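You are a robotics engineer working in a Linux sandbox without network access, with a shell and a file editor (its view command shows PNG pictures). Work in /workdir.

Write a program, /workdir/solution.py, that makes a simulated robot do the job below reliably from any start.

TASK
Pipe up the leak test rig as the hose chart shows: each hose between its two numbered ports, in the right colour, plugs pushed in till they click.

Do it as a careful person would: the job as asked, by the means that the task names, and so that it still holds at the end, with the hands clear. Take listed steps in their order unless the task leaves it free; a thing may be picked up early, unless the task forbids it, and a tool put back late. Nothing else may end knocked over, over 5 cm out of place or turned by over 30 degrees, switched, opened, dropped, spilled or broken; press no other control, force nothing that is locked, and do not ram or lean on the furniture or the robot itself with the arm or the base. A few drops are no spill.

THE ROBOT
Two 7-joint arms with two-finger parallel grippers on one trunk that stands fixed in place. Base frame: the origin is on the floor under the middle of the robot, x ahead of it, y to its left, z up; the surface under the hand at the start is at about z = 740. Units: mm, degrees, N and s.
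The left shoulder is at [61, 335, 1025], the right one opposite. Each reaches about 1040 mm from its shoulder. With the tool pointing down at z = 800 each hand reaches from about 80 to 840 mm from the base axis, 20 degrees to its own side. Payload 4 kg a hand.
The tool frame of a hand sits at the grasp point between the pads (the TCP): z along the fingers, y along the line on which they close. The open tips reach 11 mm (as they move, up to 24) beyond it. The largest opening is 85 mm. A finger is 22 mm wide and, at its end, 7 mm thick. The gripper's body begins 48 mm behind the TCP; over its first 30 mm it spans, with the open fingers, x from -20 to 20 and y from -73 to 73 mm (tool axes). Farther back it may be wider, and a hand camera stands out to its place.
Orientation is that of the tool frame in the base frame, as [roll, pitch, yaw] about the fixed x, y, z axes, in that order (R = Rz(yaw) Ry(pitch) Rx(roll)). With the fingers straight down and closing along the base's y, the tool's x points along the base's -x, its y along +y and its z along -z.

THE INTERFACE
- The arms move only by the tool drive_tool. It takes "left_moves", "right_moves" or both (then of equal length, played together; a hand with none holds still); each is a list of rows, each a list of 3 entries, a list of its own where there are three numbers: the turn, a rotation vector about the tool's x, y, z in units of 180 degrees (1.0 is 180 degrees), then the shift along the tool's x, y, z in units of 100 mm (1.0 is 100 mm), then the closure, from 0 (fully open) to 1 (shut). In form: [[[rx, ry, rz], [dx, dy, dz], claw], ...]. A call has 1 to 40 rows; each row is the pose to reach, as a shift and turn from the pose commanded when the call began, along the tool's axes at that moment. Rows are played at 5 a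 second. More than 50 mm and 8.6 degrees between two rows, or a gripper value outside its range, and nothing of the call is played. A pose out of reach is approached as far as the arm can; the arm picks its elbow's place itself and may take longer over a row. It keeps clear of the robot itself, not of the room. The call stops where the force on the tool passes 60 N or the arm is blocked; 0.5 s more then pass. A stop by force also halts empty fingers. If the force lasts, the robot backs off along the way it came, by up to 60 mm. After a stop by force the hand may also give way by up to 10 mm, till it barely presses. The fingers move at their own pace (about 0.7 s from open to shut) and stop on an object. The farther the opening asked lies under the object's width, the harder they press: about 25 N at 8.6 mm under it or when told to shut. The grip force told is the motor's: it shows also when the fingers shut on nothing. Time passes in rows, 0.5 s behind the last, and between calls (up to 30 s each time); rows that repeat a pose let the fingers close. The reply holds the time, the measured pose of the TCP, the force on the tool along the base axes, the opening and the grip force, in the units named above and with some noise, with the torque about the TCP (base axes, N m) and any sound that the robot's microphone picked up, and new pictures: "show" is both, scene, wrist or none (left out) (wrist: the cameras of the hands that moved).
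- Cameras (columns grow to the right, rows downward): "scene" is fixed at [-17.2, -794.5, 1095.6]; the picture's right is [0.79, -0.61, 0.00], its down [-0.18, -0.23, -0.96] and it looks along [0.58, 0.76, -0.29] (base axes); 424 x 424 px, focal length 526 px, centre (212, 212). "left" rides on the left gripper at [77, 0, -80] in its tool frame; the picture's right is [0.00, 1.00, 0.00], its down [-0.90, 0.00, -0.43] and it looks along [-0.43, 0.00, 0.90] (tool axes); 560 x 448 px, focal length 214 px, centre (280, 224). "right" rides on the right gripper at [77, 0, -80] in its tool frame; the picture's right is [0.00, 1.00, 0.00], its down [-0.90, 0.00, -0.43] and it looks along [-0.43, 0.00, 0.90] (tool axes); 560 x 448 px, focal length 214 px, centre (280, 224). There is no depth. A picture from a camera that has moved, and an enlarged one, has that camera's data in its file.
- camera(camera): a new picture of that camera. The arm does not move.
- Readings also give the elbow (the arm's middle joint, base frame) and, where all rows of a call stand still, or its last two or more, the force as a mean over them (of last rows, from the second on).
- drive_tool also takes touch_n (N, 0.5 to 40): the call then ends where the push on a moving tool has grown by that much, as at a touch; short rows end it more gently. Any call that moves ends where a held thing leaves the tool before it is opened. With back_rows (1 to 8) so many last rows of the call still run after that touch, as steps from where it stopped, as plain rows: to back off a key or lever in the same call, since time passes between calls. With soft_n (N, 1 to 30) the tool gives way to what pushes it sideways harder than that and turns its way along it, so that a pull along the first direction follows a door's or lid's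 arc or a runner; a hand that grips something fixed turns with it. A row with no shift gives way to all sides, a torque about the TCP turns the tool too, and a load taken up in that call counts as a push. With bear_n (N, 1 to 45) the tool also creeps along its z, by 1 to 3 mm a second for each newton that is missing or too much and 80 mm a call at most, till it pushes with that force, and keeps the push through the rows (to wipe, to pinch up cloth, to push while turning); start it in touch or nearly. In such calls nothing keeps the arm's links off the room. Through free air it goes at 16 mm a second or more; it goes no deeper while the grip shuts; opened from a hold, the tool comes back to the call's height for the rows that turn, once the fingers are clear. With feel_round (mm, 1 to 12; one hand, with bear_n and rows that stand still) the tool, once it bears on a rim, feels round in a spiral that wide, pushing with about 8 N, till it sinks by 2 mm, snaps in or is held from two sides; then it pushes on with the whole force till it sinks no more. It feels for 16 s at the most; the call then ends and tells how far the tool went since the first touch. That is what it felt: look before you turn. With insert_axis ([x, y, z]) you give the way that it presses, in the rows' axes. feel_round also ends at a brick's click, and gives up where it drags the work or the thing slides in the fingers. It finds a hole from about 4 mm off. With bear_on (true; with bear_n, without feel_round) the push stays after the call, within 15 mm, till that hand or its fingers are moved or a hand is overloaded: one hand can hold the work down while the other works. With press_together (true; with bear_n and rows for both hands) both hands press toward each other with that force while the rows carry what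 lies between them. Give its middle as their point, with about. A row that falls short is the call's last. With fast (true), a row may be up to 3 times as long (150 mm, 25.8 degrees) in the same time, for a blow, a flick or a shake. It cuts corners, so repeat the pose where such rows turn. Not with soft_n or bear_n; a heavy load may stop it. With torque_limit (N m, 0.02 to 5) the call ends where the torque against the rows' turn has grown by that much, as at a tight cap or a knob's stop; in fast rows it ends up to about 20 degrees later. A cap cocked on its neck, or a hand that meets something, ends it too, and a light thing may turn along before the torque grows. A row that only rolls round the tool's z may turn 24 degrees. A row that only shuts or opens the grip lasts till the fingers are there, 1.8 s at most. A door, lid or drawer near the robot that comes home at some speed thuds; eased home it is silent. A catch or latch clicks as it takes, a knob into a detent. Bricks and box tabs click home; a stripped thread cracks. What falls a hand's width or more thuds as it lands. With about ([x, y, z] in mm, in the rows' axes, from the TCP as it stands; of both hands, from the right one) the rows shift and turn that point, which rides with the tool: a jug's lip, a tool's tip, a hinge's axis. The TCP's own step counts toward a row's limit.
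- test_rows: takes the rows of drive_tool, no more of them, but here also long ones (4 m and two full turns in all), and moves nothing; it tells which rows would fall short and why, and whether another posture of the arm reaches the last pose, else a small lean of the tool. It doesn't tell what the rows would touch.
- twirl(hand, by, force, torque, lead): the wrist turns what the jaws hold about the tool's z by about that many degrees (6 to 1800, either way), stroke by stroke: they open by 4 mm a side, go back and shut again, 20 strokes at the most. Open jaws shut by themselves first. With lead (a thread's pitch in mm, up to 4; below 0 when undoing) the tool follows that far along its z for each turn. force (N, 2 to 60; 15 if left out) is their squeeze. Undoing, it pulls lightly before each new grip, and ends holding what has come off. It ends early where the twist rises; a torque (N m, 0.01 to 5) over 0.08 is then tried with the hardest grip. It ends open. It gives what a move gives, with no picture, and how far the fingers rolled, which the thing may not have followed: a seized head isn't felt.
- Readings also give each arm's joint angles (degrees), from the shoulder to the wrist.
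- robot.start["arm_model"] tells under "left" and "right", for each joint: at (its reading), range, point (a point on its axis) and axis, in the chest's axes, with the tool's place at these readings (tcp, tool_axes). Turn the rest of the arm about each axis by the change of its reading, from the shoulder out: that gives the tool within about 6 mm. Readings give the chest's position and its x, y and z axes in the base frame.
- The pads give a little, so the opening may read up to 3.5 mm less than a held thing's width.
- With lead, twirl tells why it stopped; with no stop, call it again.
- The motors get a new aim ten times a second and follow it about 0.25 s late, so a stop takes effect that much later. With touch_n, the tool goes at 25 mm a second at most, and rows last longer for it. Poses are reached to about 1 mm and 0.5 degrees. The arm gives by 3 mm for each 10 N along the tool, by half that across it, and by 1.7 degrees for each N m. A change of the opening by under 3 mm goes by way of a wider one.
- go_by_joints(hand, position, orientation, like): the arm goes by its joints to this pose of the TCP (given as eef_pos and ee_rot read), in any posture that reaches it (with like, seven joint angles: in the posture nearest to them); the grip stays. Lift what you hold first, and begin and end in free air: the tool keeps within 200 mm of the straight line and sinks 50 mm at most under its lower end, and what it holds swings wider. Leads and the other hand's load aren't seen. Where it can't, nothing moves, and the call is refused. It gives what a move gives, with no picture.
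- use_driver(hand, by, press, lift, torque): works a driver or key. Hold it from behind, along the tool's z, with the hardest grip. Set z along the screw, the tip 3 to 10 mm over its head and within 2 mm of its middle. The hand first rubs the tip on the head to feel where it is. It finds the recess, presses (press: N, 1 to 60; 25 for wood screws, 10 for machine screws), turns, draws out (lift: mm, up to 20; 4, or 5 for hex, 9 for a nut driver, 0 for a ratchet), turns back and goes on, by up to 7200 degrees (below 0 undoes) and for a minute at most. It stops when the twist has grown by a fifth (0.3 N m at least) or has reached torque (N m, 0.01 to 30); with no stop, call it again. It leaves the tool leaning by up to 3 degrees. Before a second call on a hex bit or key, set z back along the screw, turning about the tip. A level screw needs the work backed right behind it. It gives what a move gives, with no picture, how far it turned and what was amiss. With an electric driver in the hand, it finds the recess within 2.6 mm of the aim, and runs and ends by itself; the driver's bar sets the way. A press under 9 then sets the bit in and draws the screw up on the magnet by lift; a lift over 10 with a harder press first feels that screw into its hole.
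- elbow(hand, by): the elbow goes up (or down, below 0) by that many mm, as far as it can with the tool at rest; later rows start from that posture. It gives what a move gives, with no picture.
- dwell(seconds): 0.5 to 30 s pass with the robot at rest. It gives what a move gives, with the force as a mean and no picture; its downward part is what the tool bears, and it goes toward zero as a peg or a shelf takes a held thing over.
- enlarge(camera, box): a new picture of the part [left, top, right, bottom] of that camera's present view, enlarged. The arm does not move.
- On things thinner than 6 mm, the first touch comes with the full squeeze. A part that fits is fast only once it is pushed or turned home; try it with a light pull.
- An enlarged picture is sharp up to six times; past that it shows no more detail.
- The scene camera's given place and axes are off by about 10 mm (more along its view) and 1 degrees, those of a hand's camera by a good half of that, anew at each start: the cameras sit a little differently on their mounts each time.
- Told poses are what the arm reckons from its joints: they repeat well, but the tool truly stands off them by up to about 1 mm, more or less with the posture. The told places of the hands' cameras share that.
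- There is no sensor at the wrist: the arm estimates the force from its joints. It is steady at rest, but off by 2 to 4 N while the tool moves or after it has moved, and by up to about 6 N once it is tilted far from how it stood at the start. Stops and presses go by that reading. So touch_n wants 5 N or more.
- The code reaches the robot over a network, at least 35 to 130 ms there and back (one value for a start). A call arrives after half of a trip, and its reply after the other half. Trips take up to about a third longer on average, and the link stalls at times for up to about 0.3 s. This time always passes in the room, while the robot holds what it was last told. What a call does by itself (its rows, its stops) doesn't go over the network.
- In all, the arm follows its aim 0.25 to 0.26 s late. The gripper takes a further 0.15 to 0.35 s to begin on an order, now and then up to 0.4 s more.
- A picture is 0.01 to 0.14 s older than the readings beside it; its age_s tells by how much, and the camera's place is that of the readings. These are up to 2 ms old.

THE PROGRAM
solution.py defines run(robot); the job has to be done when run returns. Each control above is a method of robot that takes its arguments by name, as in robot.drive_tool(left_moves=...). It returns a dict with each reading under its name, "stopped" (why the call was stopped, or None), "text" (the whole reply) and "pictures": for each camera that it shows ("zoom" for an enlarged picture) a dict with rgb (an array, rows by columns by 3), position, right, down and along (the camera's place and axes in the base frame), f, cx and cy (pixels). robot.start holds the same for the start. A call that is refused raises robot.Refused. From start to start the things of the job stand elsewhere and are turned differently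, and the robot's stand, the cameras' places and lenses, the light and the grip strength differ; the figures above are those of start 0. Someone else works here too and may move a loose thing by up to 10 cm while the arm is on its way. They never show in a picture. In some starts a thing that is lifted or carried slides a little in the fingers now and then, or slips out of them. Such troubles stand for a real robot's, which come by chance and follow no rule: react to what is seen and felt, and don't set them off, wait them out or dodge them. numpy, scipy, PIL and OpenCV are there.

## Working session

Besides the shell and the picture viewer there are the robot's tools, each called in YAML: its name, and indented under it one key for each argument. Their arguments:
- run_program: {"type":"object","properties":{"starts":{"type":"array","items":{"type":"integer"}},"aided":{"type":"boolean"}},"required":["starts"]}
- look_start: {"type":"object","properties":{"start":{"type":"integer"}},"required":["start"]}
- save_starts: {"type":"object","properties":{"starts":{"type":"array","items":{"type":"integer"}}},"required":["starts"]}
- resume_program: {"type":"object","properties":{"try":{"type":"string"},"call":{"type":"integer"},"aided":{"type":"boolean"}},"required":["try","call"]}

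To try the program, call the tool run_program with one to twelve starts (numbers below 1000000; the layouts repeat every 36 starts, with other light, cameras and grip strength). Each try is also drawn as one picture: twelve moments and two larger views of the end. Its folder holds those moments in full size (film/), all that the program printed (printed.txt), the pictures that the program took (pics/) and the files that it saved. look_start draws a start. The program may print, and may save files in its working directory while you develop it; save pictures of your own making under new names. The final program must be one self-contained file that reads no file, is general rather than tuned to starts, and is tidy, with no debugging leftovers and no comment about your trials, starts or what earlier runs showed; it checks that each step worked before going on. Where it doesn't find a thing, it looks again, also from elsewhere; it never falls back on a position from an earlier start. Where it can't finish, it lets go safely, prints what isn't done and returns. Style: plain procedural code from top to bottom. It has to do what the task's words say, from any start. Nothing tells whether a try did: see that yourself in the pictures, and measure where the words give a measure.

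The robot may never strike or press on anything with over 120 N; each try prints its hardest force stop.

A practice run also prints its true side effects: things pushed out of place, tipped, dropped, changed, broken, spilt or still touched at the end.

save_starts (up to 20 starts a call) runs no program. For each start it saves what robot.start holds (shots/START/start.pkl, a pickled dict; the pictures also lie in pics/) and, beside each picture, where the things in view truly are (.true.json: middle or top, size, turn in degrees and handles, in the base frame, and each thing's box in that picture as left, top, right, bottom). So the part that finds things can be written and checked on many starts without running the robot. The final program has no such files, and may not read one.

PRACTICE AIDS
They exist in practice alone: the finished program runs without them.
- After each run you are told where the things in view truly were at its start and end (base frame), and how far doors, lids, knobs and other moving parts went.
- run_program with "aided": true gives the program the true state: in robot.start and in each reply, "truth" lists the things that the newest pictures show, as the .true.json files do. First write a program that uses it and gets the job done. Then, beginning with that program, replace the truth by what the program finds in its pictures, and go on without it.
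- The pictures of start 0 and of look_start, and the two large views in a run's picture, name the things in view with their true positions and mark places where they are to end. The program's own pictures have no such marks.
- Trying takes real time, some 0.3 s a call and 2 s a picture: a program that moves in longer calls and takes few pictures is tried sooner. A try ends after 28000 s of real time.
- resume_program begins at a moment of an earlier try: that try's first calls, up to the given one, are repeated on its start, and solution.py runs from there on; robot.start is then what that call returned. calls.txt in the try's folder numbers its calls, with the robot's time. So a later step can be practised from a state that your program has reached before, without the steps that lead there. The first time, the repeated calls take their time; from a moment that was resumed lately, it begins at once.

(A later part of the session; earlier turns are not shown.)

```bash
cd /workdir && cat src/00_head.py src/10_motion.py src/20_camera.py src/56_scene.py src/60_grasps.py
```

```text
"""Pipe up the leak test rig as its hose chart shows."""
import itertools

import cv2
import numpy as np
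from scipy import ndimage
from scipy.optimize import least_squares
from scipy.spatial import cKDTree
from scipy.spatial.transform import Rotation

HANDS = ("left", "right")
SIDE = {"left": 1, "right": -1}
COLOURS = ("red", "blue", "yellow")
UP = np.array([0.0, 0.0, 1.0])

TABLE = 740.0         # height of the bench top
EDGE = 336.0          # from the rig's face to the bench's front edge
PORTS = 16
PORT_HEIGHT = 31.0    # of the ports' axes over the bench
RING = 8.5            # outer radius of a port's brass ring
HOLE = 3.5            # radius of a port's hole

BODY = 16.0           # from a plug's middle to either end of its hexagonal body
CORNER = 8.25         # from a plug's axis to the edges of its body
NOSE = 14.0           # length of the metal nose in front of the body
CONE = 8.0            # length of the black cone behind the body
HOSE_RADIUS = 3.0
HOSE_LENGTH = 343.0   # from cone to cone

TIPS = 24.3           # how far the nearly shut fingers reach beyond the TCP
LEAN = 15.0           # of the hand towards the hose, for reach and a view of the port
LOOP_DEPTH = 175.0    # a fitted hose covers what lies nearer to the rig than this

READINGS = {}                                   # the newest readings of the robot
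OPENING = {hand: 85.0 for hand in HANDS}        # the opening last asked of each hand
MOUNT = {hand: np.zeros(6) for hand in HANDS}   # error of each camera: shift (mm), turn (degrees)
MISSED = []                                     # places where a grip came to nothing
RIG = {}                                        # ports, and the axes 'ahead' and 'left'


class Unfinished(Exception):
    """The job cannot be carried on."""


def unit(v):
    return v / np.linalg.norm(v, axis=-1, keepdims=True)


def heading(v):
    return np.degrees(np.arctan2(v[1], v[0]))


def level(yaw):
    return np.array([np.cos(np.radians(yaw)), np.sin(np.radians(yaw)), 0.0])


def turn(vector):
    """Rotation matrix of a rotation vector in degrees."""
    return Rotation.from_rotvec(vector, degrees=True).as_matrix()


def angle_between(a, b):
    return np.degrees(Rotation.from_matrix(a.T @ b).magnitude())


def at_height(place, height):
    return np.array([place[0], place[1], TABLE + height])


# ---------------------------------------------------------------- moving

def attitude(yaw=0.0, lean=0.0, roll=0.0):
    """Tool axes of a hand that points down, with its tips swung towards yaw by lean."""
    swing = Rotation.from_euler("xyz", [roll, -lean, yaw], degrees=True).as_matrix()
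    return swing @ np.diag([-1.0, 1.0, -1.0])


def tool_pose(hand):
    axes = Rotation.from_euler("xyz", READINGS[hand + "_ee_rot"], degrees=True).as_matrix()
    return np.array(READINGS[hand + "_eef_pos"], float), axes


def row_count(start, goal, step):
    return int(np.ceil(max(np.linalg.norm(goal[0] - start[0]) / step,
                           angle_between(start[1], goal[1]) / 8.2, 0.01)))


def rows_through(hand, path, counts):
    """Rows that lead from the present pose through the poses of path, counts[i] to each."""
    origin, frame = last = tool_pose(hand)
    claw = float(np.clip(1 - OPENING[hand] / 85, 0, 1))
    rows = []
    for pose, count in zip(path, counts):
        swing = Rotation.from_matrix(last[1].T @ pose[1]).as_rotvec(degrees=True)
        for part in np.arange(1, count + 1) / count:
            place = last[0] + part * (pose[0] - last[0])
            spin = Rotation.from_matrix(frame.T @ last[1] @ turn(part * swing)).as_rotvec()
            rows.append([(spin / np.pi).tolist(), (frame.T @ (place - origin) / 100).tolist(), claw])
        last = pose
    return rows


def has_arrived(hand, pose):
    place, axes = tool_pose(hand)
    return np.linalg.norm(place - pose[0]) < 5 and angle_between(axes, pose[1]) < 2


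def move_hands(robot, paths, step=48.0, rest=0, **options):
    """Move each hand through the poses of its path, together. True if all arrive."""
    legs = [zip([tool_pose(hand)] + path, path) for hand, path in paths.items()]
    counts = [max(row_count(*leg, step) for leg in together) for together in zip(*legs)]
    moves = {}
    for hand, path in paths.items():
        rows = rows_through(hand, path, counts)
        moves[hand + "_moves"] = (rows + rows[-1:] * rest)[:40]
    READINGS.update(robot.drive_tool(**moves, **options))
    if sum(counts) > 40 and not READINGS["stopped"]:
        passed = np.sum(np.cumsum(counts) <= 40)
        return move_hands(robot, {hand: path[passed:] for hand, path in paths.items()}, step, rest, **options)
    return not READINGS["stopped"] and all(has_arrived(hand, path[-1]) for hand, path in paths.items())


def move(robot, hand, *poses, **options):
    return move_hands(robot, {hand: list(poses)}, **options)


def set_opening(robot, hand, opening):
    """Open or shut the fingers where the hand is; gives the opening that results."""
    OPENING[hand] = opening
    move(robot, hand, tool_pose(hand))
    return READINGS[hand + "_grip_width"]


# ---------------------------------------------------------------- cameras

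def bench_grey(view):
    """The colour that the bare bench has in a picture."""
    pixels = view["rgb"][:240:2, ::2].reshape(-1, 3)
    if RIG:
        back, left = np.mgrid[40:320:7, -420:480:7, 0:1][:2]
        spots = project(view, on_bench(back, left, 0)).reshape(-1, 2)
        spots = spots[np.all((spots > 0) & (spots < [559, 255]), axis=1)].astype(int)
        if len(spots) > 50:
            pixels = view["rgb"][spots[:, 1], spots[:, 0]]
    plain = (np.ptp(pixels, axis=1) < 0.27 * pixels.max(1)) & (pixels.mean(1) > 55)
    return np.median(pixels[plain] if plain.any() else pixels, axis=0) + 0.5


def make_view(hand, picture, grey=None):
    """A picture with its camera's data, its colours scaled so that the bench is 1, 1, 1."""
    left, _, right = np.linalg.svd(np.array([picture[key] for key in ("right", "down", "along")]).T)
    view = {"hand": hand, "rgb": np.array(picture["rgb"], np.float32), "tool": tool_pose(hand),
            "told": (np.array(picture["position"], float), left @ right), "f": picture["f"],
            "centre": np.array([picture["cx"], picture["cy"]]) - 0.5}
    view["grey"] = bench_grey(view) if grey is None else grey
    view["rgb"] /= view["grey"]
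    return view


def look(robot, hand):
    return make_view(hand, robot.camera(camera=hand)["pictures"][hand])


def look_closely(robot, hand, middle, zoom, grey=None):
    """An enlarged picture round the given pixel of the hand's camera."""
    half = np.array([280.0, 224.0]) / zoom
    middle = np.clip(middle, half, [560, 448] - half)
    box = [int(round(side)) for side in (*(middle - half), *(middle + half))]
    return make_view(hand, robot.enlarge(camera=hand, box=box)["pictures"]["zoom"], grey)


def camera_pose(view, mount=None):
    mount = MOUNT[view["hand"]] if mount is None else mount
    place, axes = view["told"]
    return place + axes @ mount[:3], axes @ turn(mount[3:])


def project(view, points, mount=None):
    place, axes = camera_pose(view, mount)
    local = (points - place) @ axes
    return local[..., :2] / np.maximum(local[..., 2:], 1.0) * view["f"] + view["centre"]


def meet_plane(view, pixels, point, normal):
    """Where the rays of the pixels meet a plane."""
    place, axes = camera_pose(view)
    flat = (pixels - view["centre"]) / view["f"]
    rays = flat @ axes[:, :2].T + axes[:, 2]
    return place + rays * (((point - place) @ normal) / (rays @ normal))[..., None]


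def sample(image, pixels):
    """The image's values at an array of pixels; 0 outside."""
    grid = pixels.astype(np.float32).reshape(-1, pixels.shape[-2], 2)
    values = cv2.remap(image, grid, None, cv2.INTER_LINEAR)
    return values.reshape(pixels.shape[:-1] + image.shape[2:])


def tint(rgb, colour):
    """How much a pixel has of a hose's colour: about 1 on the hose and 0 on grey."""
    r, g, b = rgb[..., 0], rgb[..., 1], rgb[..., 2]
    if colour == "red":
        return (r - g - np.maximum(g - b, 0)) / 0.8
    if colour == "blue":
        return np.minimum(b - r, 3 * (g - r))
    return np.minimum(r, 1.3 * g) - b - np.maximum(r - 1.4 * g, 0)


def purity(rgb, colour):
    """Like tint, but the same in light and in shade."""
    return tint(rgb, colour) / (rgb.max(-1) + 0.08)


def find_edges(view, pixels, normals, reach, inside):
    """Look along each normal for the step out of a region; inside(rgb) is 1 in it and 0 beyond.

    Gives the steps' distances from the pixels, and which of them were found."""
    steps = np.arange(-reach - 2.5, reach + 2.6, 0.5)
    rgb = sample(view["rgb"], pixels[:, None] + steps[:, None] * normals[:, None])
    rgb = ndimage.gaussian_filter1d(rgb, 1.2, axis=1)
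    member = np.clip(inside(rgb), 0, 1)
    slope = np.linalg.norm(rgb[:, 2:] - rgb[:, :-2], axis=-1)[:, 3:-3]
    drop = member[:, :-8] - member[:, 8:]
    steps = steps[4:-4]
    worth = slope * np.clip(drop, 0, 0.6) * np.exp(-0.5 * (steps / reach) ** 2)
    best = worth[:, 1:-1].argmax(1) + 1
    each = np.arange(len(best))
    before, peak, after = (slope[each, best + k] for k in (-1, 0, 1))
    shift = np.clip(0.5 * (after - before) / np.maximum(2 * peak - before - after, 1e-6), -1, 1)
    framed = np.all((pixels > reach + 3) & (pixels < np.array([556, 444]) - reach), axis=1)
    return steps[best] + 0.5 * shift, framed & (drop[each, best] > 0.25) & (peak > 0.02)


# ---------------------------------------------------------------- the whole scene

def obstacles(volumes, plugs, hoses):
    """Balls that fill all that lies on the bench: rows of x, y, z, radius."""
    box = np.r_[np.mgrid[-BODY:BODY + 1:4, -6.5:7:6.5, 0:8:7].reshape(3, -1).T,
                [[along, 0, 2] for along in (-23, -20, 19, 22, 25, 28)]]
    parts = [np.c_[plug["middle"] + box @ plug_axes(plug["nose"]).T, np.where(np.abs(box[:, 0]) > BODY, 2, 1)]
             for plug in plugs]
    for hose in hoses:
        points = np.r_[hose["points"], (hose["points"][1:] + hose["points"][:-1]) / 2]
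        parts.append(np.c_[points, np.full(len(points), HOSE_RADIUS)])
    known = np.concatenate(parts + [np.zeros((1, 4))])
    filled = np.max([ndimage.uniform_filter(volumes[colour], (2, 2, 1)) for colour in COLOURS], axis=0)
    rest = place_of(np.flatnonzero(filled > 0.9))
    back, _, height = bench_place(rest)
    rest = rest[(back > 30) & (height > 2) & (height < 16)]
    rest = rest[cKDTree(known[:, :3] * [1, 1, 0.4]).query(rest * [1, 1, 0.4])[0] > 7]
    return np.r_[known, np.c_[rest, np.ones(len(rest))]]


def understand(views, links, before=None):
    """Plugs and hoses as the views show them. A loose plug that has lain still since the scene before
    is unlikely to belong to one that has been seated since."""
    volumes = carve(views)
    seated = {port: plug for port in range(PORTS) for plug in [plug_in_port(views, volumes, port)] if plug}
    finished = [{a, b} for _, a, b in links if a in seated and b in seated]
    earlier = before["plugs"] if before else []

    def surcharge(first, second):
        ports = {plug["port"] for plug in (first, second) if "port" in plug}
        if any(ports & link for link in finished):
            return 0 if ports in finished else 10
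        return 12 * (bool(ports) and first["still"] != second["still"])

    plugs, hoses = [], []
    for colour in COLOURS:
        own = [plug for plug in seated.values() if plug["colour"] == colour]
        count = 2 * sum(link[0] == colour for link in links) - len(own)
        own += loose_plugs(views, volumes, colour, own, max(count, 0))
        for plug in own:
            plug["still"] = any(np.linalg.norm(plug["middle"] - old["middle"]) < 4 for old in earlier)
        plugs += own
        hoses += trace_hoses(volumes[colour], own, surcharge)
    return {"views": views, "seated": seated, "plugs": plugs, "hoses": hoses,
            "balls": obstacles(volumes, plugs, hoses)}


def hover(robot, places):
    """Bring both hands to these places, pointing down; an arm that is wound up goes by its joints."""
    if move_hands(robot, {hand: [(place, attitude())] for hand, place in zip(HANDS, places)}):
        return
    for hand, place in zip(HANDS, places):
        if not move(robot, hand, (place, attitude())):
            READINGS.update(robot.go_by_joints(hand=hand, position=place.tolist(), orientation=[180, 0, 180],
                                               like=list(robot.start[hand + "_joint angles"])))


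def survey(robot, links, before=None, shift=0.0):
    """Look over the whole bench with both hands; shift moves the viewpoints sideways."""
    rows = [(300, 225, 0), (190, 235, 0), (75, 185, 10)]
    sides = [(350, -120), (120, -350)]
    if sum(bench_place(tool_pose(hand)[0])[1] for hand in HANDS) < 0:
        sides.reverse()
    hover(robot, [on_bench(300, left + shift, 225) for left in sides[0]])
    views = []
    for lefts, order in zip(sides, (rows, rows[::-1])):
        for back, height, lean in order:
            views += look_with_both(robot, [on_bench(back, left + shift, height) for left in lefts],
                                    attitude(0, lean))
    return understand(views, links, before)


# ---------------------------------------------------------------- grasps

SHOULDER = {hand: np.array([61.0, 335.0 * SIDE[hand], 1025.0]) for hand in HANDS}
CAMERA_BOX = np.array([77.0, 0, -80]) + 18 * np.array(list(itertools.product((1, -1), repeat=3)))


def spare_reach(hand, place, axes):
    """How much farther the arm could stretch with the tool at this pose."""
    return 730 - np.linalg.norm(place - 310 * axes[:, 2] - SHOULDER[hand])


def half_sizes(rise, opening):
    """Half the width and half the span of the hand, so far up from its finger tips."""
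    return (np.interp(rise, [36, 38, 98, 102], [11, 20, 20, 45]),
            opening / 2 + np.interp(rise, [6, 9, 50], [8, 12, 31]))


def room_for(grasp, balls):
    """The least gap between the hand, with what is between its fingers, and the balls."""
    local = (balls[:, :3] - grasp["place"]) @ grasp["axes"]
    rise = TIPS - local[:, 2]
    width, span = half_sizes(rise + balls[:, 3], grasp["opening"])
    gaps = np.c_[np.abs(local[:, 0]) - width, np.abs(local[:, 1]) - span, -rise]
    gaps = np.linalg.norm(np.maximum(gaps, 0), axis=1) + np.minimum(gaps.max(1), 0)
    return np.min(gaps - balls[:, 3], initial=20)


def clear_of_fixtures(grasp):
    """Whether the hand keeps off the bench, the rig and what stands beside the rig's stretch of bench."""
    rise = np.array([0.0, 9, 25, 38, 50, 75, 102, 150])
    width, span = half_sizes(rise, grasp["opening"])
    corners = [np.c_[a * width, b * span, TIPS - rise] for a in (1, -1) for b in (1, -1)]
    back, left, height = bench_place(grasp["place"] + np.concatenate(corners + [CAMERA_BOX]) @ grasp["axes"].T)
    beyond = np.abs(left) - bench_place(RIG["ports"][0])[1]
    at_rig = (back < np.where(height < 10, 9, 3)) & (height < 85) & (beyond < 60)
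    at_bench = (height < 0.5) & (back < EDGE + 8)
    return not np.any(at_rig | at_bench | ((beyond > 185) & (height < 80)))


def priced(grasp, balls, price):
    """The grasp with its room, and its price raised where it is tight or like one that came to nothing."""
    room = room_for(grasp, balls)
    misses = sum(np.linalg.norm(grasp["point"] - point) < 12 for point in MISSED)
    return dict(grasp, room=room, price=price + 1.5 * max(3.5 - room, 0) + 5 * misses)


def plug_grasps(scene, plug):
    """Ways to grip a plug, the best first."""
    frame = plug_axes(plug["nose"])
    local = (scene["balls"][:, :3] - plug["middle"]) @ frame
    own = (np.abs(local[:, 0] - 3) < 27.5) & (np.abs(local[:, 1:]).max(1) < 7.1) & (scene["balls"][:, 3] < 3)
    own |= np.linalg.norm(local - [-BODY - CONE - 5, 0, 0], axis=1) < 7
    balls = scene["balls"][~own & (np.linalg.norm(local, axis=1) < 130)]
    pitch = np.degrees(np.arcsin(plug["nose"][2]))
    marks = plug["middle"] + np.mgrid[-12:13:4, -5:6:10, 0:1].reshape(3, -1).T @ frame.T
    grasps = []
    for along, depth, opening, lean, roll in itertools.product(
            (-3, 1, -7, -11), (4, 1.5, -1), (26, 20), (LEAN, 25, 35), (0, -12, 12)):
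        axes, point = frame @ attitude(0, lean, roll), plug_points(plug, along)
        grasp = {"axes": axes, "opening": opening, "place": point - (TIPS - depth) * axes[:, 2],
                 "point": point, "marks": marks, "colour": plug["colour"], "widths": (12, 18.5)}
        if -30 < lean + pitch < 40 and clear_of_fixtures(grasp):
            grasps.append(priced(grasp, balls, abs(along + 3) / 6 + (4 - depth) / 3 + (26 - opening) / 5
                                 + (lean - LEAN) / 10 + abs(roll) / 8))
    return sorted((grasp for grasp in grasps if grasp["room"] > 0 and grasp["price"] < 10),
                  key=lambda grasp: grasp["price"])


def hose_grasps(scene, hose, wanted, spread, leans):
    """Ways to grip a hose within spread of its point number wanted: the two best for each way of
    holding the hand. One that leans grips with the corners of its fingers and leaves a bend as it is."""
    points = hose["points"]
    grasps = {kind: [] for kind in itertools.product((0, 180), leans)}
    for index in range(max(wanted - spread, 3), min(wanted + spread + 1, len(points) - 3)):
        point, tangent = points[index], unit(points[index + 2] - points[index - 2])
        back, _, height = bench_place(point)
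        depth = min(7.0, height - 0.8) if back < EDGE + 35 else 7.0
        near = scene["balls"][np.linalg.norm(scene["balls"][:, :3] - point, axis=1) < 110]
        balls = near[cKDTree(points[max(index - 5, 0):index + 6]).query(near[:, :3])[0] > 2.9]
        for opening, (flip, lean) in itertools.product((20, 14), grasps):
            axes = attitude(heading(tangent) + flip, lean)
            grasp = {"axes": axes, "opening": opening, "point": point, "index": index, "tangent": tangent,
                     "place": point - depth * UP - axes @ [11 * np.sign(lean), 0, TIPS],
                     "marks": points[index - 2:index + 3], "colour": hose["colour"], "widths": (2.5, 8.5)}
            if abs(tangent[2]) < 0.8 and clear_of_fixtures(grasp):
                grasp = priced(grasp, balls, abs(index - wanted) / 4 + (20 - opening) / 4
                               + abs(abs(lean) - leans[0]) / 15)
                grasps[flip, lean] += [grasp] * bool(grasp["room"] > -1)
    return [grasp for kind in grasps.values() for grasp in sorted(kind, key=lambda grasp: grasp["price"])[:2]]


def over(grasp, gap):
    """The pose from which the hand goes straight down its fingers to a grasp."""
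    return grasp["place"] - gap * grasp["axes"][:, 2], grasp["axes"]


def lifted_off(pose):
    """Where the hand goes, above all hoses, when it has let go at a pose."""
    place, axes = pose
    return at_height(place - 60 * axes[:, 2], max(175, place[2] - TABLE + 45)), axes


def is_like(pose, other):
    return np.linalg.norm(pose[0] - other[0]) < 20 and angle_between(pose[1], other[1]) < 9


def in_reach(robot, hand, poses):
    """Whether the arm can go from where it is through these poses."""
    counts = [int(angle_between(a[1], b[1]) / 45) + 1 + int(np.linalg.norm(a[0] - b[0]) / 120)
              for a, b in zip([tool_pose(hand)] + poses, poses)]
    try:
        return "short" not in robot.test_rows(**{hand + "_moves": rows_through(hand, poses, counts)})["text"]
    except robot.Refused:
        return False


def make_room(robot, hand, places):
    """Put the other hand aside, so that this one can work at these places."""
    other = HANDS[1 - HANDS.index(hand)]
    aside = max(330, max(SIDE[other] * bench_place(np.array(places))[1]) + 380)
    if SIDE[other] * bench_place(tool_pose(other)[0])[1] < aside - 30:
        hover(robot, [on_bench(260, SIDE[each] * (170 if each == hand else aside), 240) for each in HANDS])


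def best_plan(robot, plans):
    """Of plans (grasp, poses that follow it), the cheapest that an arm can carry out, with its hand."""
    options = []
    for grasp, poses in plans:
        path = [over(grasp, 135), over(grasp, 0)] + poses + [lifted_off(poses[-1])]
        wound = max(abs(heading(np.cross(axes[:, 1], UP))) for _, axes in path)
        for hand in HANDS:
            spare = min(spare_reach(hand, *pose) for pose in path)
            across = max(-SIDE[hand] * place[1] for place, _ in path)
            if spare > 0 and wound < 150:
                price = grasp["price"] + max(25 - spare, 0) / 25 + across / 300 + max(wound - 100, 0) / 40
                options.append((price, hand, grasp, path))
    refused = []
    for _, hand, grasp, path in sorted(options, key=lambda option: option[0]):
        if len(refused) < 30 and not any(hand == arm and is_like(path[1], old[1]) and is_like(path[-2], old[-2])
                                         for arm, old in refused):
            make_room(robot, hand, [place for place, _ in path])
            if in_reach(robot, hand, path + [(path[-1][0], attitude())]):
                return hand, grasp, path[2:-1]
            refused.append((hand, path))
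    return None
```

```bash
cd /workdir && cat src/70_handling.py src/80_steps.py
```

```text
# ---------------------------------------------------------------- handling

def is_still_there(robot, hand, grasp):
    """Whether the hand, hovering over a grasp, sees what it is to grip."""
    view = look(robot, hand)
    shown = cv2.dilate(purity(view["rgb"], grasp["colour"]), np.ones((3, 3)))
    return np.mean(sample(shown, project(view, grasp["marks"])) > 0.2) > 0.55


def holds(hand, grasp):
    return grasp["widths"][0] < READINGS[hand + "_grip_width"] < grasp["widths"][1]


def grip(robot, hand, grasp):
    """Go down to a grasp and shut the fingers. True if they hold what they should."""
    OPENING[hand] = grasp["opening"]
    if not move(robot, hand, over(grasp, 135)) or not move(robot, hand, over(grasp, 45), step=32, rest=1):
        return False
    if not is_still_there(robot, hand, grasp):
        return False
    move(robot, hand, over(grasp, 20), over(grasp, 0), step=5, touch_n=9)
    short = (grasp["place"] - tool_pose(hand)[0]) @ grasp["axes"][:, 2]
    if short > 5:
        return False
    if READINGS["stopped"]:
        move(robot, hand, over(grasp, max(short, 0) + 1.5))
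    set_opening(robot, hand, 0)
    return holds(hand, grasp)


def let_go(robot, hand, opening=24):
    """Open the fingers and lift the hand clear."""
    if OPENING[hand] < 10:
        set_opening(robot, hand, opening)
    place, axes = tool_pose(hand)
    move(robot, hand, (place - 15 * axes[:, 2], axes), (place - 40 * axes[:, 2], axes), lifted_off((place, axes)))
    OPENING[hand] = 85


def carry(robot, plan):
    """Grip as planned and go through the plan's poses. True if the hand arrives with its load."""
    hand, grasp, poses = plan
    if grip(robot, hand, grasp) and move(robot, hand, *poses, step=30, rest=1) and holds(hand, grasp):
        return True
    MISSED.append(grasp["point"])
    return False


def seen_from(pose, plug):
    """A plug in the axes of a tool at this pose."""
    return dict(plug, middle=(plug["middle"] - pose[0]) @ pose[1], nose=plug["nose"] @ pose[1])


def placed_plug(hand, held):
    place, axes = tool_pose(hand)
    return dict(held, middle=place + axes @ held["middle"], nose=axes @ held["nose"])


def tool_for(held, middle, pitch=0.0):
    """The tool's pose that has the held plug at middle, pointing at the rig with its nose up by pitch."""
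    nose = turn(-pitch * RIG["left"]) @ RIG["ahead"]
    axes = plug_axes(nose) @ plug_axes(held["nose"], np.cross(held["nose"], [0, 1, 0])).T
    return middle - axes @ held["middle"], axes


def before_port(port, gap):
    """Where a plug's middle is when its nose is gap short of the port."""
    return port - (BODY + NOSE + gap) * RIG["ahead"]


def inspect_held(robot, hand, held, grey):
    """Measure how a plug sits in the fingers, where it may have slid; gives it and the picture."""
    plug = placed_plug(hand, dict(held, middle=held["middle"] * [1, 0, 1], nose=unit(held["nose"] * [1, 0, 1])))
    plug["roll"] = 30 * (READINGS[hand + "_grip_width"] > 15.3)
    view = look_closely(robot, hand, np.array([280, 280]), 3.5, grey)
    side = tool_pose(hand)[1][:, 1]
    fits = []
    for along, rise, pitch in itertools.product((0, -8, 8), (0, -6, 6), (0, -18, 18)):
        nose = turn(pitch * side) @ plug["nose"]
        guess = dict(plug, middle=plug_points(plug, along) + rise * UP, nose=nose)
        fits.append(fit_plug([view], guess, (6, 3, 1.5, 0.8), np.cross(nose, side), (3, 1, 3, 10, 8, 0.2)))
        if fits[-1]["support"] > 0.7:
            break
    best = max(fits, key=lambda fit: fit["support"] + 0.1 * (fit is fits[0]))
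    return seen_from(tool_pose(hand), best), view


def insert(robot, hand, grasp, held, number, grey):
    """Push the held plug into a port till it clicks; where it meets the rim, try a little off."""
    port = RIG["ports"][number]
    for lift, aside in ((1.5, 0), (1.5, 0), (4, 0), (-1, 0), (1.5, 2.5), (1.5, -2.5)):
        for _ in range(3):
            held, view = inspect_held(robot, hand, held, grey)
            ready = tool_for(held, before_port(port, 14))
            if angle_between(ready[1], tool_pose(hand)[1]) < 6:
                break
            move(robot, hand, ready, step=8, rest=1)
        pixel = ring_pixel(view, port, RIG["left"], 4)
        if pixel is not None:
            port = meet_plane(view, pixel, port, RIG["ahead"])
        aim = port + lift * UP + aside * RIG["left"]
        if not move(robot, hand, tool_for(held, before_port(aim, 5)), step=6, rest=1) or not holds(hand, grasp):
            return False
        move(robot, hand, tool_for(held, before_port(aim, -NOSE - 16)), step=3, touch_n=24)
        if "snap" in READINGS["text"]:
            return True
        move(robot, hand, tool_for(held, before_port(port, 14)), step=8, rest=1)
        if not holds(hand, grasp):
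            return False
    return False


# ---------------------------------------------------------------- steps of the job

def lane_of(port):
    return bench_place(RIG["ports"][port])[1]


def plug_plans(scene, plug, route):
    """Plans to take a plug clear of the rig and then along a route of (middle, pitch)."""
    plans = []
    for grasp in plug_grasps(scene, plug):
        held = seen_from(over(grasp, 0), plug)
        back, _, height = bench_place(plug["middle"])
        clear = grasp["place"] - max(55 - back, 0) * RIG["ahead"] + (0 if "port" in plug else 5) * UP
        poses = [(clear, grasp["axes"]), (clear + max(60 - height, 0) * UP, grasp["axes"])]
        plans.append((grasp, poses + [tool_for(held, middle, pitch) for middle, pitch in route]))
    return plans


def plug_in(robot, scene, plug, port, landing=None):
    """Take a plug to a port and push it home. With a landing, the whole hose is lifted clear of the others
    and its far end is laid down in front of that port. False if the plug cannot be got at."""
    back, left, _ = bench_place(plug["middle"])
    lane = lane_of(port)
    if landing is None:
        route = [(on_bench(max(back, 60), left, 70), 0)]
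    else:
        drop = lane_of(landing) + 50
        route = [(on_bench(np.clip(back, 90, 130), left, 200), 5), (on_bench(100, left, 335), 15),
                 (on_bench(70, drop, 335), 15), (on_bench(70, drop, 320), 15), (on_bench(70, drop, 305), 15),
                 (on_bench(100, drop, 190), 5), (on_bench(100, (drop + lane) / 2, 110), 0)]
    route += [(on_bench(55, lane, 70), 0), (before_port(RIG["ports"][port], 14), 0)]
    plan = best_plan(robot, plug_plans(scene, plug, route))
    if plan is None:
        return False
    hand, grasp, _ = plan
    held = seen_from(over(grasp, 0), plug)
    grey = scene["views"][HANDS.index(hand)]["grey"]
    if carry(robot, plan) and not insert(robot, hand, grasp, held, port, grey):
        move(robot, hand, tool_for(held, on_bench(70, lane, 45)), tool_for(held, on_bench(90, lane, 28)), step=20)
    let_go(robot, hand)
    return True


def shift(robot, plans, opening):
    """Carry out the best of the plans and let go. False if none of them is possible."""
    plan = best_plan(robot, plans)
    if plan is not None:
        carry(robot, plan)
        let_go(robot, plan[0], opening)
    return plan is not None


def unplug(robot, scene, plug):
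    """Pull a plug out of its port and lay it down."""
    return shift(robot, plug_plans(scene, plug, [(on_bench(100, lane_of(plug["port"]), 28), 0)]), 24)


def course_of(hose):
    """Points along a hose and its plugs."""
    return np.concatenate([hose["points"]] + [plug_points(plug, np.arange(-20, 31, 5.0)) for plug in hose["plugs"]])


def clearance(points, others):
    """How far each of the points is from the nearest of the others, seen from above."""
    return cKDTree(np.r_[others[:, :2], [[0, 0]]]).query(points[..., :2])[0]


def hose_pose(grasp, point, swing):
    """The tool's pose that has the gripped spot of a hose at point, turned by the rotation swing."""
    return point + swing @ (grasp["place"] - grasp["point"]), swing @ grasp["axes"]


def turn_onto(direction, wanted, most=180):
    """The turn about the upright, by most degrees at most, that gives a direction the wanted heading."""
    return turn(UP * np.clip((heading(wanted) - heading(direction) + 180) % 360 - 180, -most, most))


def free_lanes(scene, hose, busy):
    """The three best lanes along the bench's front edge in which to park a hose, each with its price.
    Lanes to the right of busy have work going on in front of them."""
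    others = np.concatenate([course_of(other) for other in scene["hoses"] if other is not hose] + [UP[None]])
    lanes = np.arange(lane_of(-1) - 55, lane_of(0) + 105, 10)
    strips = on_bench(np.arange(205, 421, 15)[:, None], lanes[:, None, None], 0)
    prices = (np.maximum(58 - clearance(strips, others), 0).mean(1) / 3 + 0.7 * (lanes < busy)
              + np.abs(lanes - bench_place(hose["points"])[1].mean()) / 250)
    best = []
    for price, lane in sorted(zip(prices, lanes)):
        if len(best) < 3 and all(abs(lane - other) > 45 for other, _ in best):
            best.append((lane, price))
    return best


def park(robot, scene, hose, busy):
    """Lift a loose hose by its bend till it hangs free, and lay it down at the bench's front edge
    with its plugs side by side, out of the way of the fitted hoses."""
    middle = len(hose["points"]) // 2
    bend, ends = hose["points"][middle], np.mean([plug["middle"] for plug in hose["plugs"]], axis=0)
    back, left, _ = bench_place(0.7 * ends + 0.3 * bend)
    plans = []
    for grasp, (lane, price), (depth, tilt), side in itertools.product(
            hose_grasps(scene, hose, middle, 9, (30, -30, 15, -15, 0)), free_lanes(scene, hose, busy),
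            ((420, 0), (420, 18), (395, 30)), (1, -1)):
        swing = turn_onto(grasp["tangent"], side * RIG["left"])
        backwards = max(-unit(swing @ (ends - bend)) @ RIG["ahead"], 0)
        way = [(0.7 * grasp["point"] + 0.3 * ends + 130 * UP, np.eye(3)),
               (on_bench(np.clip(back, 110, 190), left, 280), np.eye(3))]
        way += [(on_bench(depth - short, lane, height), turn(tilt * part * RIG["left"]) @ swing)
                for short, height, part in ((255, 280, 0), (255, 260, 0), (255, 240, 0), (215, 200, 0),
                                            (120, 155, 0.5), (45, 80, 1), (0, 14, 1))]
        plans.append((dict(grasp, price=grasp["price"] + price + tilt / 20 + 3 * backwards),
                      [hose_pose(grasp, *pose) for pose in way]))
    return shift(robot, plans, 20)


def lay_open(robot, scene, hose, plug):
    """Grip the hose behind a plug that cannot be got at, and lay the plug in the open, facing the rig."""
    if plug is not hose["plugs"][0]:
        hose = dict(hose, points=hose["points"][::-1], plugs=hose["plugs"][::-1])
    others = np.concatenate([course_of(other) for other in scene["hoses"] if not any(plug is own for own in other["plugs"])]
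                            + [course_of({"points": hose["points"][45:], "plugs": hose["plugs"][1:]})])
    spots = on_bench(*np.mgrid[70:221:10, -400:441:10, 8:9].reshape(3, -1, 1))
    gaps = clearance(spots[:, None] + np.arange(-40, 31, 10)[:, None] * RIG["ahead"], others).min(1)
    costs = np.linalg.norm(spots - plug["middle"], axis=1) / 50 + np.maximum(38 - gaps, 0) / 4
    costs += 9 * (np.linalg.norm(spots - hose["plugs"][-1]["middle"], axis=1) > 220)
    spot = spots[costs.argmin()]
    plans = []
    for grasp in hose_grasps(scene, hose, 4, 20, (0, 20, -20)):
        end = spot - (BODY + CONE + STRIDE * grasp["index"]) * RIG["ahead"]
        for most in (100, 45):
            swing = turn_onto(-grasp["tangent"], RIG["ahead"], most)
            lifted = at_height(grasp["point"], max(grasp["point"][2] - TABLE + 15, 45))
            lifted -= max(50 - bench_place(plug["middle"])[0], 0) * RIG["ahead"]
            plans.append((dict(grasp, price=grasp["price"] + (100 - most) / 50),
                          [hose_pose(grasp, lifted, np.eye(3)), hose_pose(grasp, at_height(end, 45), swing),
                           hose_pose(grasp, at_height(end, 15), swing)]))
    return shift(robot, plans, 20)
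```

```bash
cd /workdir && cat src/90_job.py
```

```text
# ---------------------------------------------------------------- what to do next

def lies_on(upper, lower):
    """Whether one hose crosses over another."""
    first, second = course_of(upper), course_of(lower)
    distances, nearest = cKDTree(second[:, :2]).query(first[:, :2])
    rises = (first[:, 2] - second[nearest, 2])[distances < 4]
    return upper is not lower and np.sum(np.clip(rises, -6, 6)) > 3


def topmost(hose, loose):
    """The loose hose that is on top of the heap in which this one lies."""
    for _ in loose:
        hose = next((other for other in loose if lies_on(other, hose)), hose)
    return hose


def is_in_front(hose, link):
    """Whether a hose lies where the link's own hose is going to lie."""
    back, left, _ = bench_place(course_of(hose))
    return np.any((back < LOOP_DEPTH) & (left < lane_of(link[1]) + 15) & (left > lane_of(link[2]) - 35))


def misplaced(scene, links):
    """The plugs that stick in ports where they must not stay."""
    wrong = []
    for (colour, a, b), hose in itertools.product(links, scene["hoses"]):
        ports = [plug.get("port") for plug in hose["plugs"]]
        for own, mate in ((a, b), (b, a)):
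            if own in ports:
                other_end = ports[1 - ports.index(own)]
                crossed = other_end != mate and (other_end is not None or mate in scene["seated"])
                if hose["colour"] != colour or (crossed and hose["margin"] > 8):
                    wrong.append(scene["seated"][own])
    return sorted(wrong, key=lambda plug: -plug["port"])


def left_plug(hose):
    """The plug from which a hose that lies flat bends to the right; None if its bend stands on edge."""
    bend = hose["points"][len(hose["points"]) // 2 - 12:][:25]
    normal = unit(np.cross(bend[:-1] - bend.mean(0), bend[1:] - bend.mean(0)).sum(0))
    return hose["plugs"][int(normal[2] < 0)] if abs(normal[2]) > 0.6 else None


def finish_link(robot, scene, loose, fitted, port):
    """Take the other end of the hose whose plug is fitted to its port."""
    for hose in scene["hoses"]:
        if any(plug is fitted for plug in hose["plugs"]):
            plug = next(plug for plug in hose["plugs"] if plug is not fitted)
            if "port" not in plug:
                upper = topmost(hose, loose)
                return (plug_in(robot, scene, plug, port)
                        or (upper is not hose and park(robot, scene, upper, lane_of(port)))
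                        or lay_open(robot, scene, hose, plug) or unplug(robot, scene, fitted))
    return False


def begin_link(robot, scene, loose, link, tidy):
    """Plug the first end of a hose in; with tidy, first clear what lies on it or in front of its ports."""
    colour, a, b = link
    busy = lane_of(a) + 40
    own = sorted((hose for hose in loose if hose["colour"] == colour), key=lambda hose: (
        not is_in_front(hose, link), topmost(hose, loose) is not hose, -bench_place(hose["points"])[1].mean()))
    for hose in own:
        in_the_way = [other for other in loose if tidy and other is not hose
                      and (lies_on(other, hose) or is_in_front(other, link))]
        if any(park(robot, scene, topmost(other, loose), busy) or park(robot, scene, other, busy)
               for other in in_the_way):
            return True
        first = left_plug(hose)
        if (first and plug_in(robot, scene, first, a, b)) or park(robot, scene, hose, busy):
            return True
        if any(plug_in(robot, scene, plug, a, b) or lay_open(robot, scene, hose, plug) for plug in hose["plugs"]):
            return True
    return False


def open_links(scene, links):
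    """The links that are not yet made as the chart shows them."""
    wrong = [plug["port"] for plug in misplaced(scene, links)]
    home = [port for port, plug in scene["seated"].items() if plug["out"] < 4.5 and port not in wrong]
    return [link for link in links if link[1] not in home or link[2] not in home]


def take_step(robot, scene, links, tidy):
    """Do the next thing that brings the job on. False if nothing could be done."""
    seated = scene["seated"]
    loose = [hose for hose in scene["hoses"] if not any("port" in plug for plug in hose["plugs"])]
    if len(scene["plugs"]) == PORTS and any(unplug(robot, scene, plug) for plug in misplaced(scene, links)):
        return True
    if any(plug_in(robot, scene, plug, port) for port, plug in seated.items() if plug["out"] >= 4.5):
        return True
    for _, a, b in links:
        if (a in seated) != (b in seated):
            return finish_link(robot, scene, loose, *((seated[a], b) if a in seated else (seated[b], a)))
    return any(begin_link(robot, scene, loose, link, tidy) for link in open_links(scene, links)[:1])


def pipe_up(robot, links):
    """Look and act in turns till all links are made, or till nothing has come of many turns."""
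    scene, most, idle = None, 0, 0
    while idle < 16:
        scene = survey(robot, links, scene, (0, 40, -40)[idle % 3])
        if not open_links(scene, links):
            return
        most, idle = (len(scene["seated"]), 0) if len(scene["seated"]) > most else (most, idle + 1)
        if len(scene["plugs"]) == PORTS or idle > 1:
            take_step(robot, scene, links, idle < 7)
    raise Unfinished("no hose is made between ports " + ", ".join(
        "%d and %d (%s)" % (a + 1, b + 1, colour) for colour, a, b in open_links(scene, links)))


def run(robot):
    READINGS.update(robot.start)
    try:
        measure_rig(robot)
        pipe_up(robot, sorted(read_chart(robot), key=lambda link: link[1]))
        print("All hoses are plugged in as the chart shows.")
    except (Unfinished, robot.Refused) as reason:
        for hand in HANDS:
            if OPENING[hand] < 85:
                let_go(robot, hand)
        print("Not done:", reason)
```

run_program:
  starts: [32,14,8,19]

```text
start 32: the program ran to its end; ended at 879 s after 730 calls; force stops 0; side effects: none; picture: runs/012_start32/film.png
truly, at the start (base frame, mm): yellow hose middle [392.0, 343.0, 744.0]; yellow hose plug middle [505.0, 330.0, 748.0], turned -108.0 degrees; yellow hose plug middle [491.0, 287.0, 748.0], turned -108.0 degrees; yellow hose middle [352.0, 139.0, 744.0]; yellow hose plug middle [464.0, 119.0, 748.0], turned -112.0 degrees; yellow hose plug middle [447.0, 76.0, 748.0], turned -112.0 degrees; blue hose middle [388.0, 216.0, 744.0]; blue hose plug middle [501.0, 220.0, 748.0], turned -100.0 degrees; blue hose plug middle [494.0, 175.0, 748.0], turned -100.0 degrees; blue hose middle [411.0, 11.0, 744.0]; blue hose plug middle [524.0, 27.0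, 748.0], turned -93.0 degrees; blue hose plug middle [521.0, -18.0, 748.0], turned -93.0 degrees; blue hose middle [324.0, -180.0, 744.0]; blue hose plug middle [436.0, -163.0, 748.0], turned -93.0 degrees; blue hose plug middle [434.0, -209.0, 748.0], turned -93.0 degrees; red hose middle [386.0, -72.0, 744.0]
truly, at the end (base frame, mm): yellow hose middle [470.0, 239.0, 756.0]; yellow hose plug middle [580.0, 283.0, 770.0], turned -90.0 degrees; yellow hose plug middle [580.0, 194.0, 770.0], turned -90.0 degrees; yellow hose middle [470.0, 197.0, 759.0]; yellow hose plug middle [580.0, 241.0, 770.0], turned -90.0 degrees; yellow hose plug middle [580.0, 152.0, 770.0], turned -90.0 degrees; blue hose middle [470.0, 19.0, 758.0]; blue hose plug middle [580.0, 62.0, 770.0], turned -89.0 degrees; blue hose plug middle [579.0, -26.0, 769.0], turned -91.0 degrees; blue hose middle [477.0, 21.0, 756.0]; blue hose plug middle [580.0, 109.0, 770.0], turned -88.0 degrees; blue hose plug middle [580.0, -68.0, 770.0], turned -92.0 degrees; blue hose middle [472.0, -49.0, 761.0]; blue hose plug middle [580.0, 16.0, 770.0], turned -89.0 degrees; blue hose plug middle [580.0, -115.0, 770.0], turned -91.0 degrees; red hose middle [472.0, -314.0, 760.0]
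All hoses are plugged in as the chart shows.

start 14: the program ran to its end; ended at 536 s after 587 calls; force stops 0; side effects: none; picture: runs/012_start14/film.png
truly, at the start (base frame, mm): yellow hose middle [426.0, 361.0, 744.0]; yellow hose plug middle [538.0, 343.0, 748.0], turned -111.0 degrees; yellow hose plug middle [522.0, 300.0, 748.0], turned -111.0 degrees; yellow hose middle [382.0, 115.0, 747.0]; yellow hose plug middle [496.0, 115.0, 748.0], turned -102.0 degrees; yellow hose plug middle [488.0, 74.0, 748.0], turned -100.0 degrees; blue hose middle [369.0, 174.0, 746.0]; blue hose plug middle [474.0, 221.0, 748.0], turned -77.0 degrees; blue hose plug middle [479.0, 184.0, 749.0], turned -71.0 degrees; blue hose middle [389.0, 21.0, 744.0]; blue hose plug middle [502.0, 22.0, 748.0], turned -101.0 degrees; blue hose plug middle [493.0, -23.0, 748.0], turned -101.0 degrees; blue hose middle [336.0, -223.0, 744.0]; blue hose plug middle [433.0, -164.0, 748.0], turned -70.0 degrees; blue hose plug middle [449.0, -207.0, 748.0], turned -70.0 degrees; red hose middle [372.0, -88.0, 744.0]
truly, at the end (base frame, mm): yellow hose middle [470.0, 239.0, 757.0]; yellow hose plug middle [579.0, 283.0, 770.0], turned -90.0 degrees; yellow hose plug middle [580.0, 194.0, 770.0], turned -90.0 degrees; yellow hose middle [229.0, 401.0, 678.0]; yellow hose plug middle [344.0, 458.0, 747.0], turned 119.0 degrees; yellow hose plug middle [254.0, 417.0, 520.0], turned -157.0 degrees; blue hose middle [249.0, 208.0, 743.0]; blue hose plug middle [361.0, 221.0, 748.0], turned -94.0 degrees; blue hose plug middle [359.0, 193.0, 748.0], turned -86.0 degrees; blue hose middle [389.0, 21.0, 744.0]; blue hose plug middle [502.0, 22.0, 748.0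], turned -101.0 degrees; blue hose plug middle [493.0, -23.0, 748.0], turned -101.0 degrees; blue hose middle [336.0, -223.0, 744.0]; blue hose plug middle [433.0, -164.0, 748.0], turned -70.0 degrees; blue hose plug middle [449.0, -207.0, 748.0], turned -70.0 degrees; red hose middle [372.0, -88.0, 744.0]
Not done: no hose is made between ports 2 and 4 (yellow), 5 and 9 (blue), 6 and 8 (blue), 7 and 10 (blue), 11 and 14 (red), 12 and 15 (red), 13 and 16 (red)

start 8: the program ran to its end; ended at 1019 s after 1018 calls; force stops 0; side effects: none; picture: runs/012_start8/film.png
truly, at the start (base frame, mm): yellow hose middle [572.0, 372.0, 744.0]; yellow hose plug middle [669.0, 435.0, 748.0], turned -69.0 degrees; yellow hose plug middle [689.0, 374.0, 748.0], turned -76.0 degrees; yellow hose middle [509.0, 209.0, 744.0]; yellow hose plug middle [623.0, 218.0, 748.0], turned -97.0 degrees; yellow hose plug middle [617.0, 173.0, 748.0], turned -97.0 degrees; blue hose middle [528.0, 344.0, 746.0]; blue hose plug middle [639.0, 385.0, 748.0], turned -82.0 degrees; blue hose plug middle [640.0, 301.0, 748.0], turned -98.0 degrees; blue hose middle [535.0, 122.0, 744.0]; blue hose plug middle [648.0, 114.0, 748.0], turned -106.0 degrees; blue hose plug middle [635.0, 69.0, 748.0], turned -106.0 degrees; blue hose middle [487.0, -82.0, 746.0]; blue hose plug middle [572.0, -150.0, 749.0], turned -136.0 degrees; blue hose plug middle [587.0, -126.0, 748.0], turned -107.0 degrees; red hose middle [598.0, -22.0, 744.0]
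truly, at the end (base frame, mm): yellow hose middle [620.0, 338.0, 756.0]; yellow hose plug middle [730.0, 382.0, 770.0], turned -90.0 degrees; yellow hose plug middle [730.0, 294.0, 770.0], turned -90.0 degrees; yellow hose middle [620.0, 296.0, 759.0]; yellow hose plug middle [730.0, 341.0, 770.0], turned -90.0 degrees; yellow hose plug middle [730.0, 251.0, 770.0], turned -90.0 degrees; blue hose middle [380.0, 426.0, 682.0]; blue hose plug middle [409.0, 427.0, 526.0], turned -2.0 degrees; blue hose plug middle [509.0, 422.0, 747.0], turned 135.0 degrees; blue hose middle [627.0, 121.0, 756.0]; blue hose plug middle [730.0, 209.0, 770.0], turned -89.0 degrees; blue hose plug middle [730.0, 32.0, 770.0], turned -91.0 degrees; blue hose middle [621.0, 105.0, 758.0]; blue hose plug middle [730.0, 162.0, 770.0], turned -88.0 degrees; blue hose plug middle [730.0, 73.0, 770.0], turned -90.0 degrees; red hose middle [399.0, 29.0, 743.0]
Not done: no hose is made between ports 7 and 10 (blue), 11 and 14 (red), 12 and 15 (red), 13 and 16 (red)

start 19: the program ran to its end; ended at 909 s after 734 calls; force stops 0; side effects: none; picture: runs/012_start19/film.png
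truly, at the start (base frame, mm): yellow hose middle [477.0, 425.0, 744.0]; yellow hose plug middle [591.0, 429.0, 748.0], turned -99.0 degrees; yellow hose plug middle [583.0, 384.0, 748.0], turned -99.0 degrees; yellow hose middle [494.0, 248.0, 747.0]; yellow hose plug middle [591.0, 182.0, 748.0], turned -138.0 degrees; yellow hose plug middle [524.0, 134.0, 753.0], turned -151.0 degrees; blue hose middle [552.0, 287.0, 747.0]; blue hose plug middle [658.0, 325.0, 748.0], turned -80.0 degrees; blue hose plug middle [661.0, 304.0, 748.0], turned -71.0 degrees; blue hose middle [581.0, 180.0, 744.0]; blue hose plug middle [688.0, 232.0, 748.0], turned -77.0 degrees; blue hose plug middle [694.0, 138.0, 748.0], turned -98.0 degrees; blue hose middle [548.0, -55.0, 744.0]; blue hose plug middle [657.0, -84.0, 748.0], turned -117.0 degrees; blue hose plug middle [637.0, -125.0, 748.0], turned -117.0 degrees; red hose middle [551.0, 93.0, 744.0]
truly, at the end (base frame, mm): yellow hose middle [620.0, 338.0, 757.0]; yellow hose plug middle [730.0, 382.0, 770.0], turned -90.0 degrees; yellow hose plug middle [730.0, 294.0, 770.0], turned -90.0 degrees; yellow hose middle [620.0, 296.0, 759.0]; yellow hose plug middle [730.0, 340.0, 770.0], turned -90.0 degrees; yellow hose plug middle [730.0, 251.0, 770.0], turned -90.0 degrees; blue hose middle [627.0, 121.0, 756.0]; blue hose plug middle [730.0, 209.0, 770.0], turned -88.0 degrees; blue hose plug middle [730.0, 32.0, 770.0], turned -92.0 degrees; blue hose middle [620.0, 117.0, 759.0]; blue hose plug middle [730.0, 162.0, 770.0], turned -90.0 degrees; blue hose plug middle [730.0, 73.0, 770.0], turned -90.0 degrees; blue hose middle [622.0, 51.0, 762.0]; blue hose plug middle [730.0, 115.0, 770.0], turned -90.0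 degrees; blue hose plug middle [730.0, -15.0, 770.0], turned -91.0 degrees; red hose middle [622.0, -170.0, 758.0]
All hoses are plugged in as the chart shows.
```

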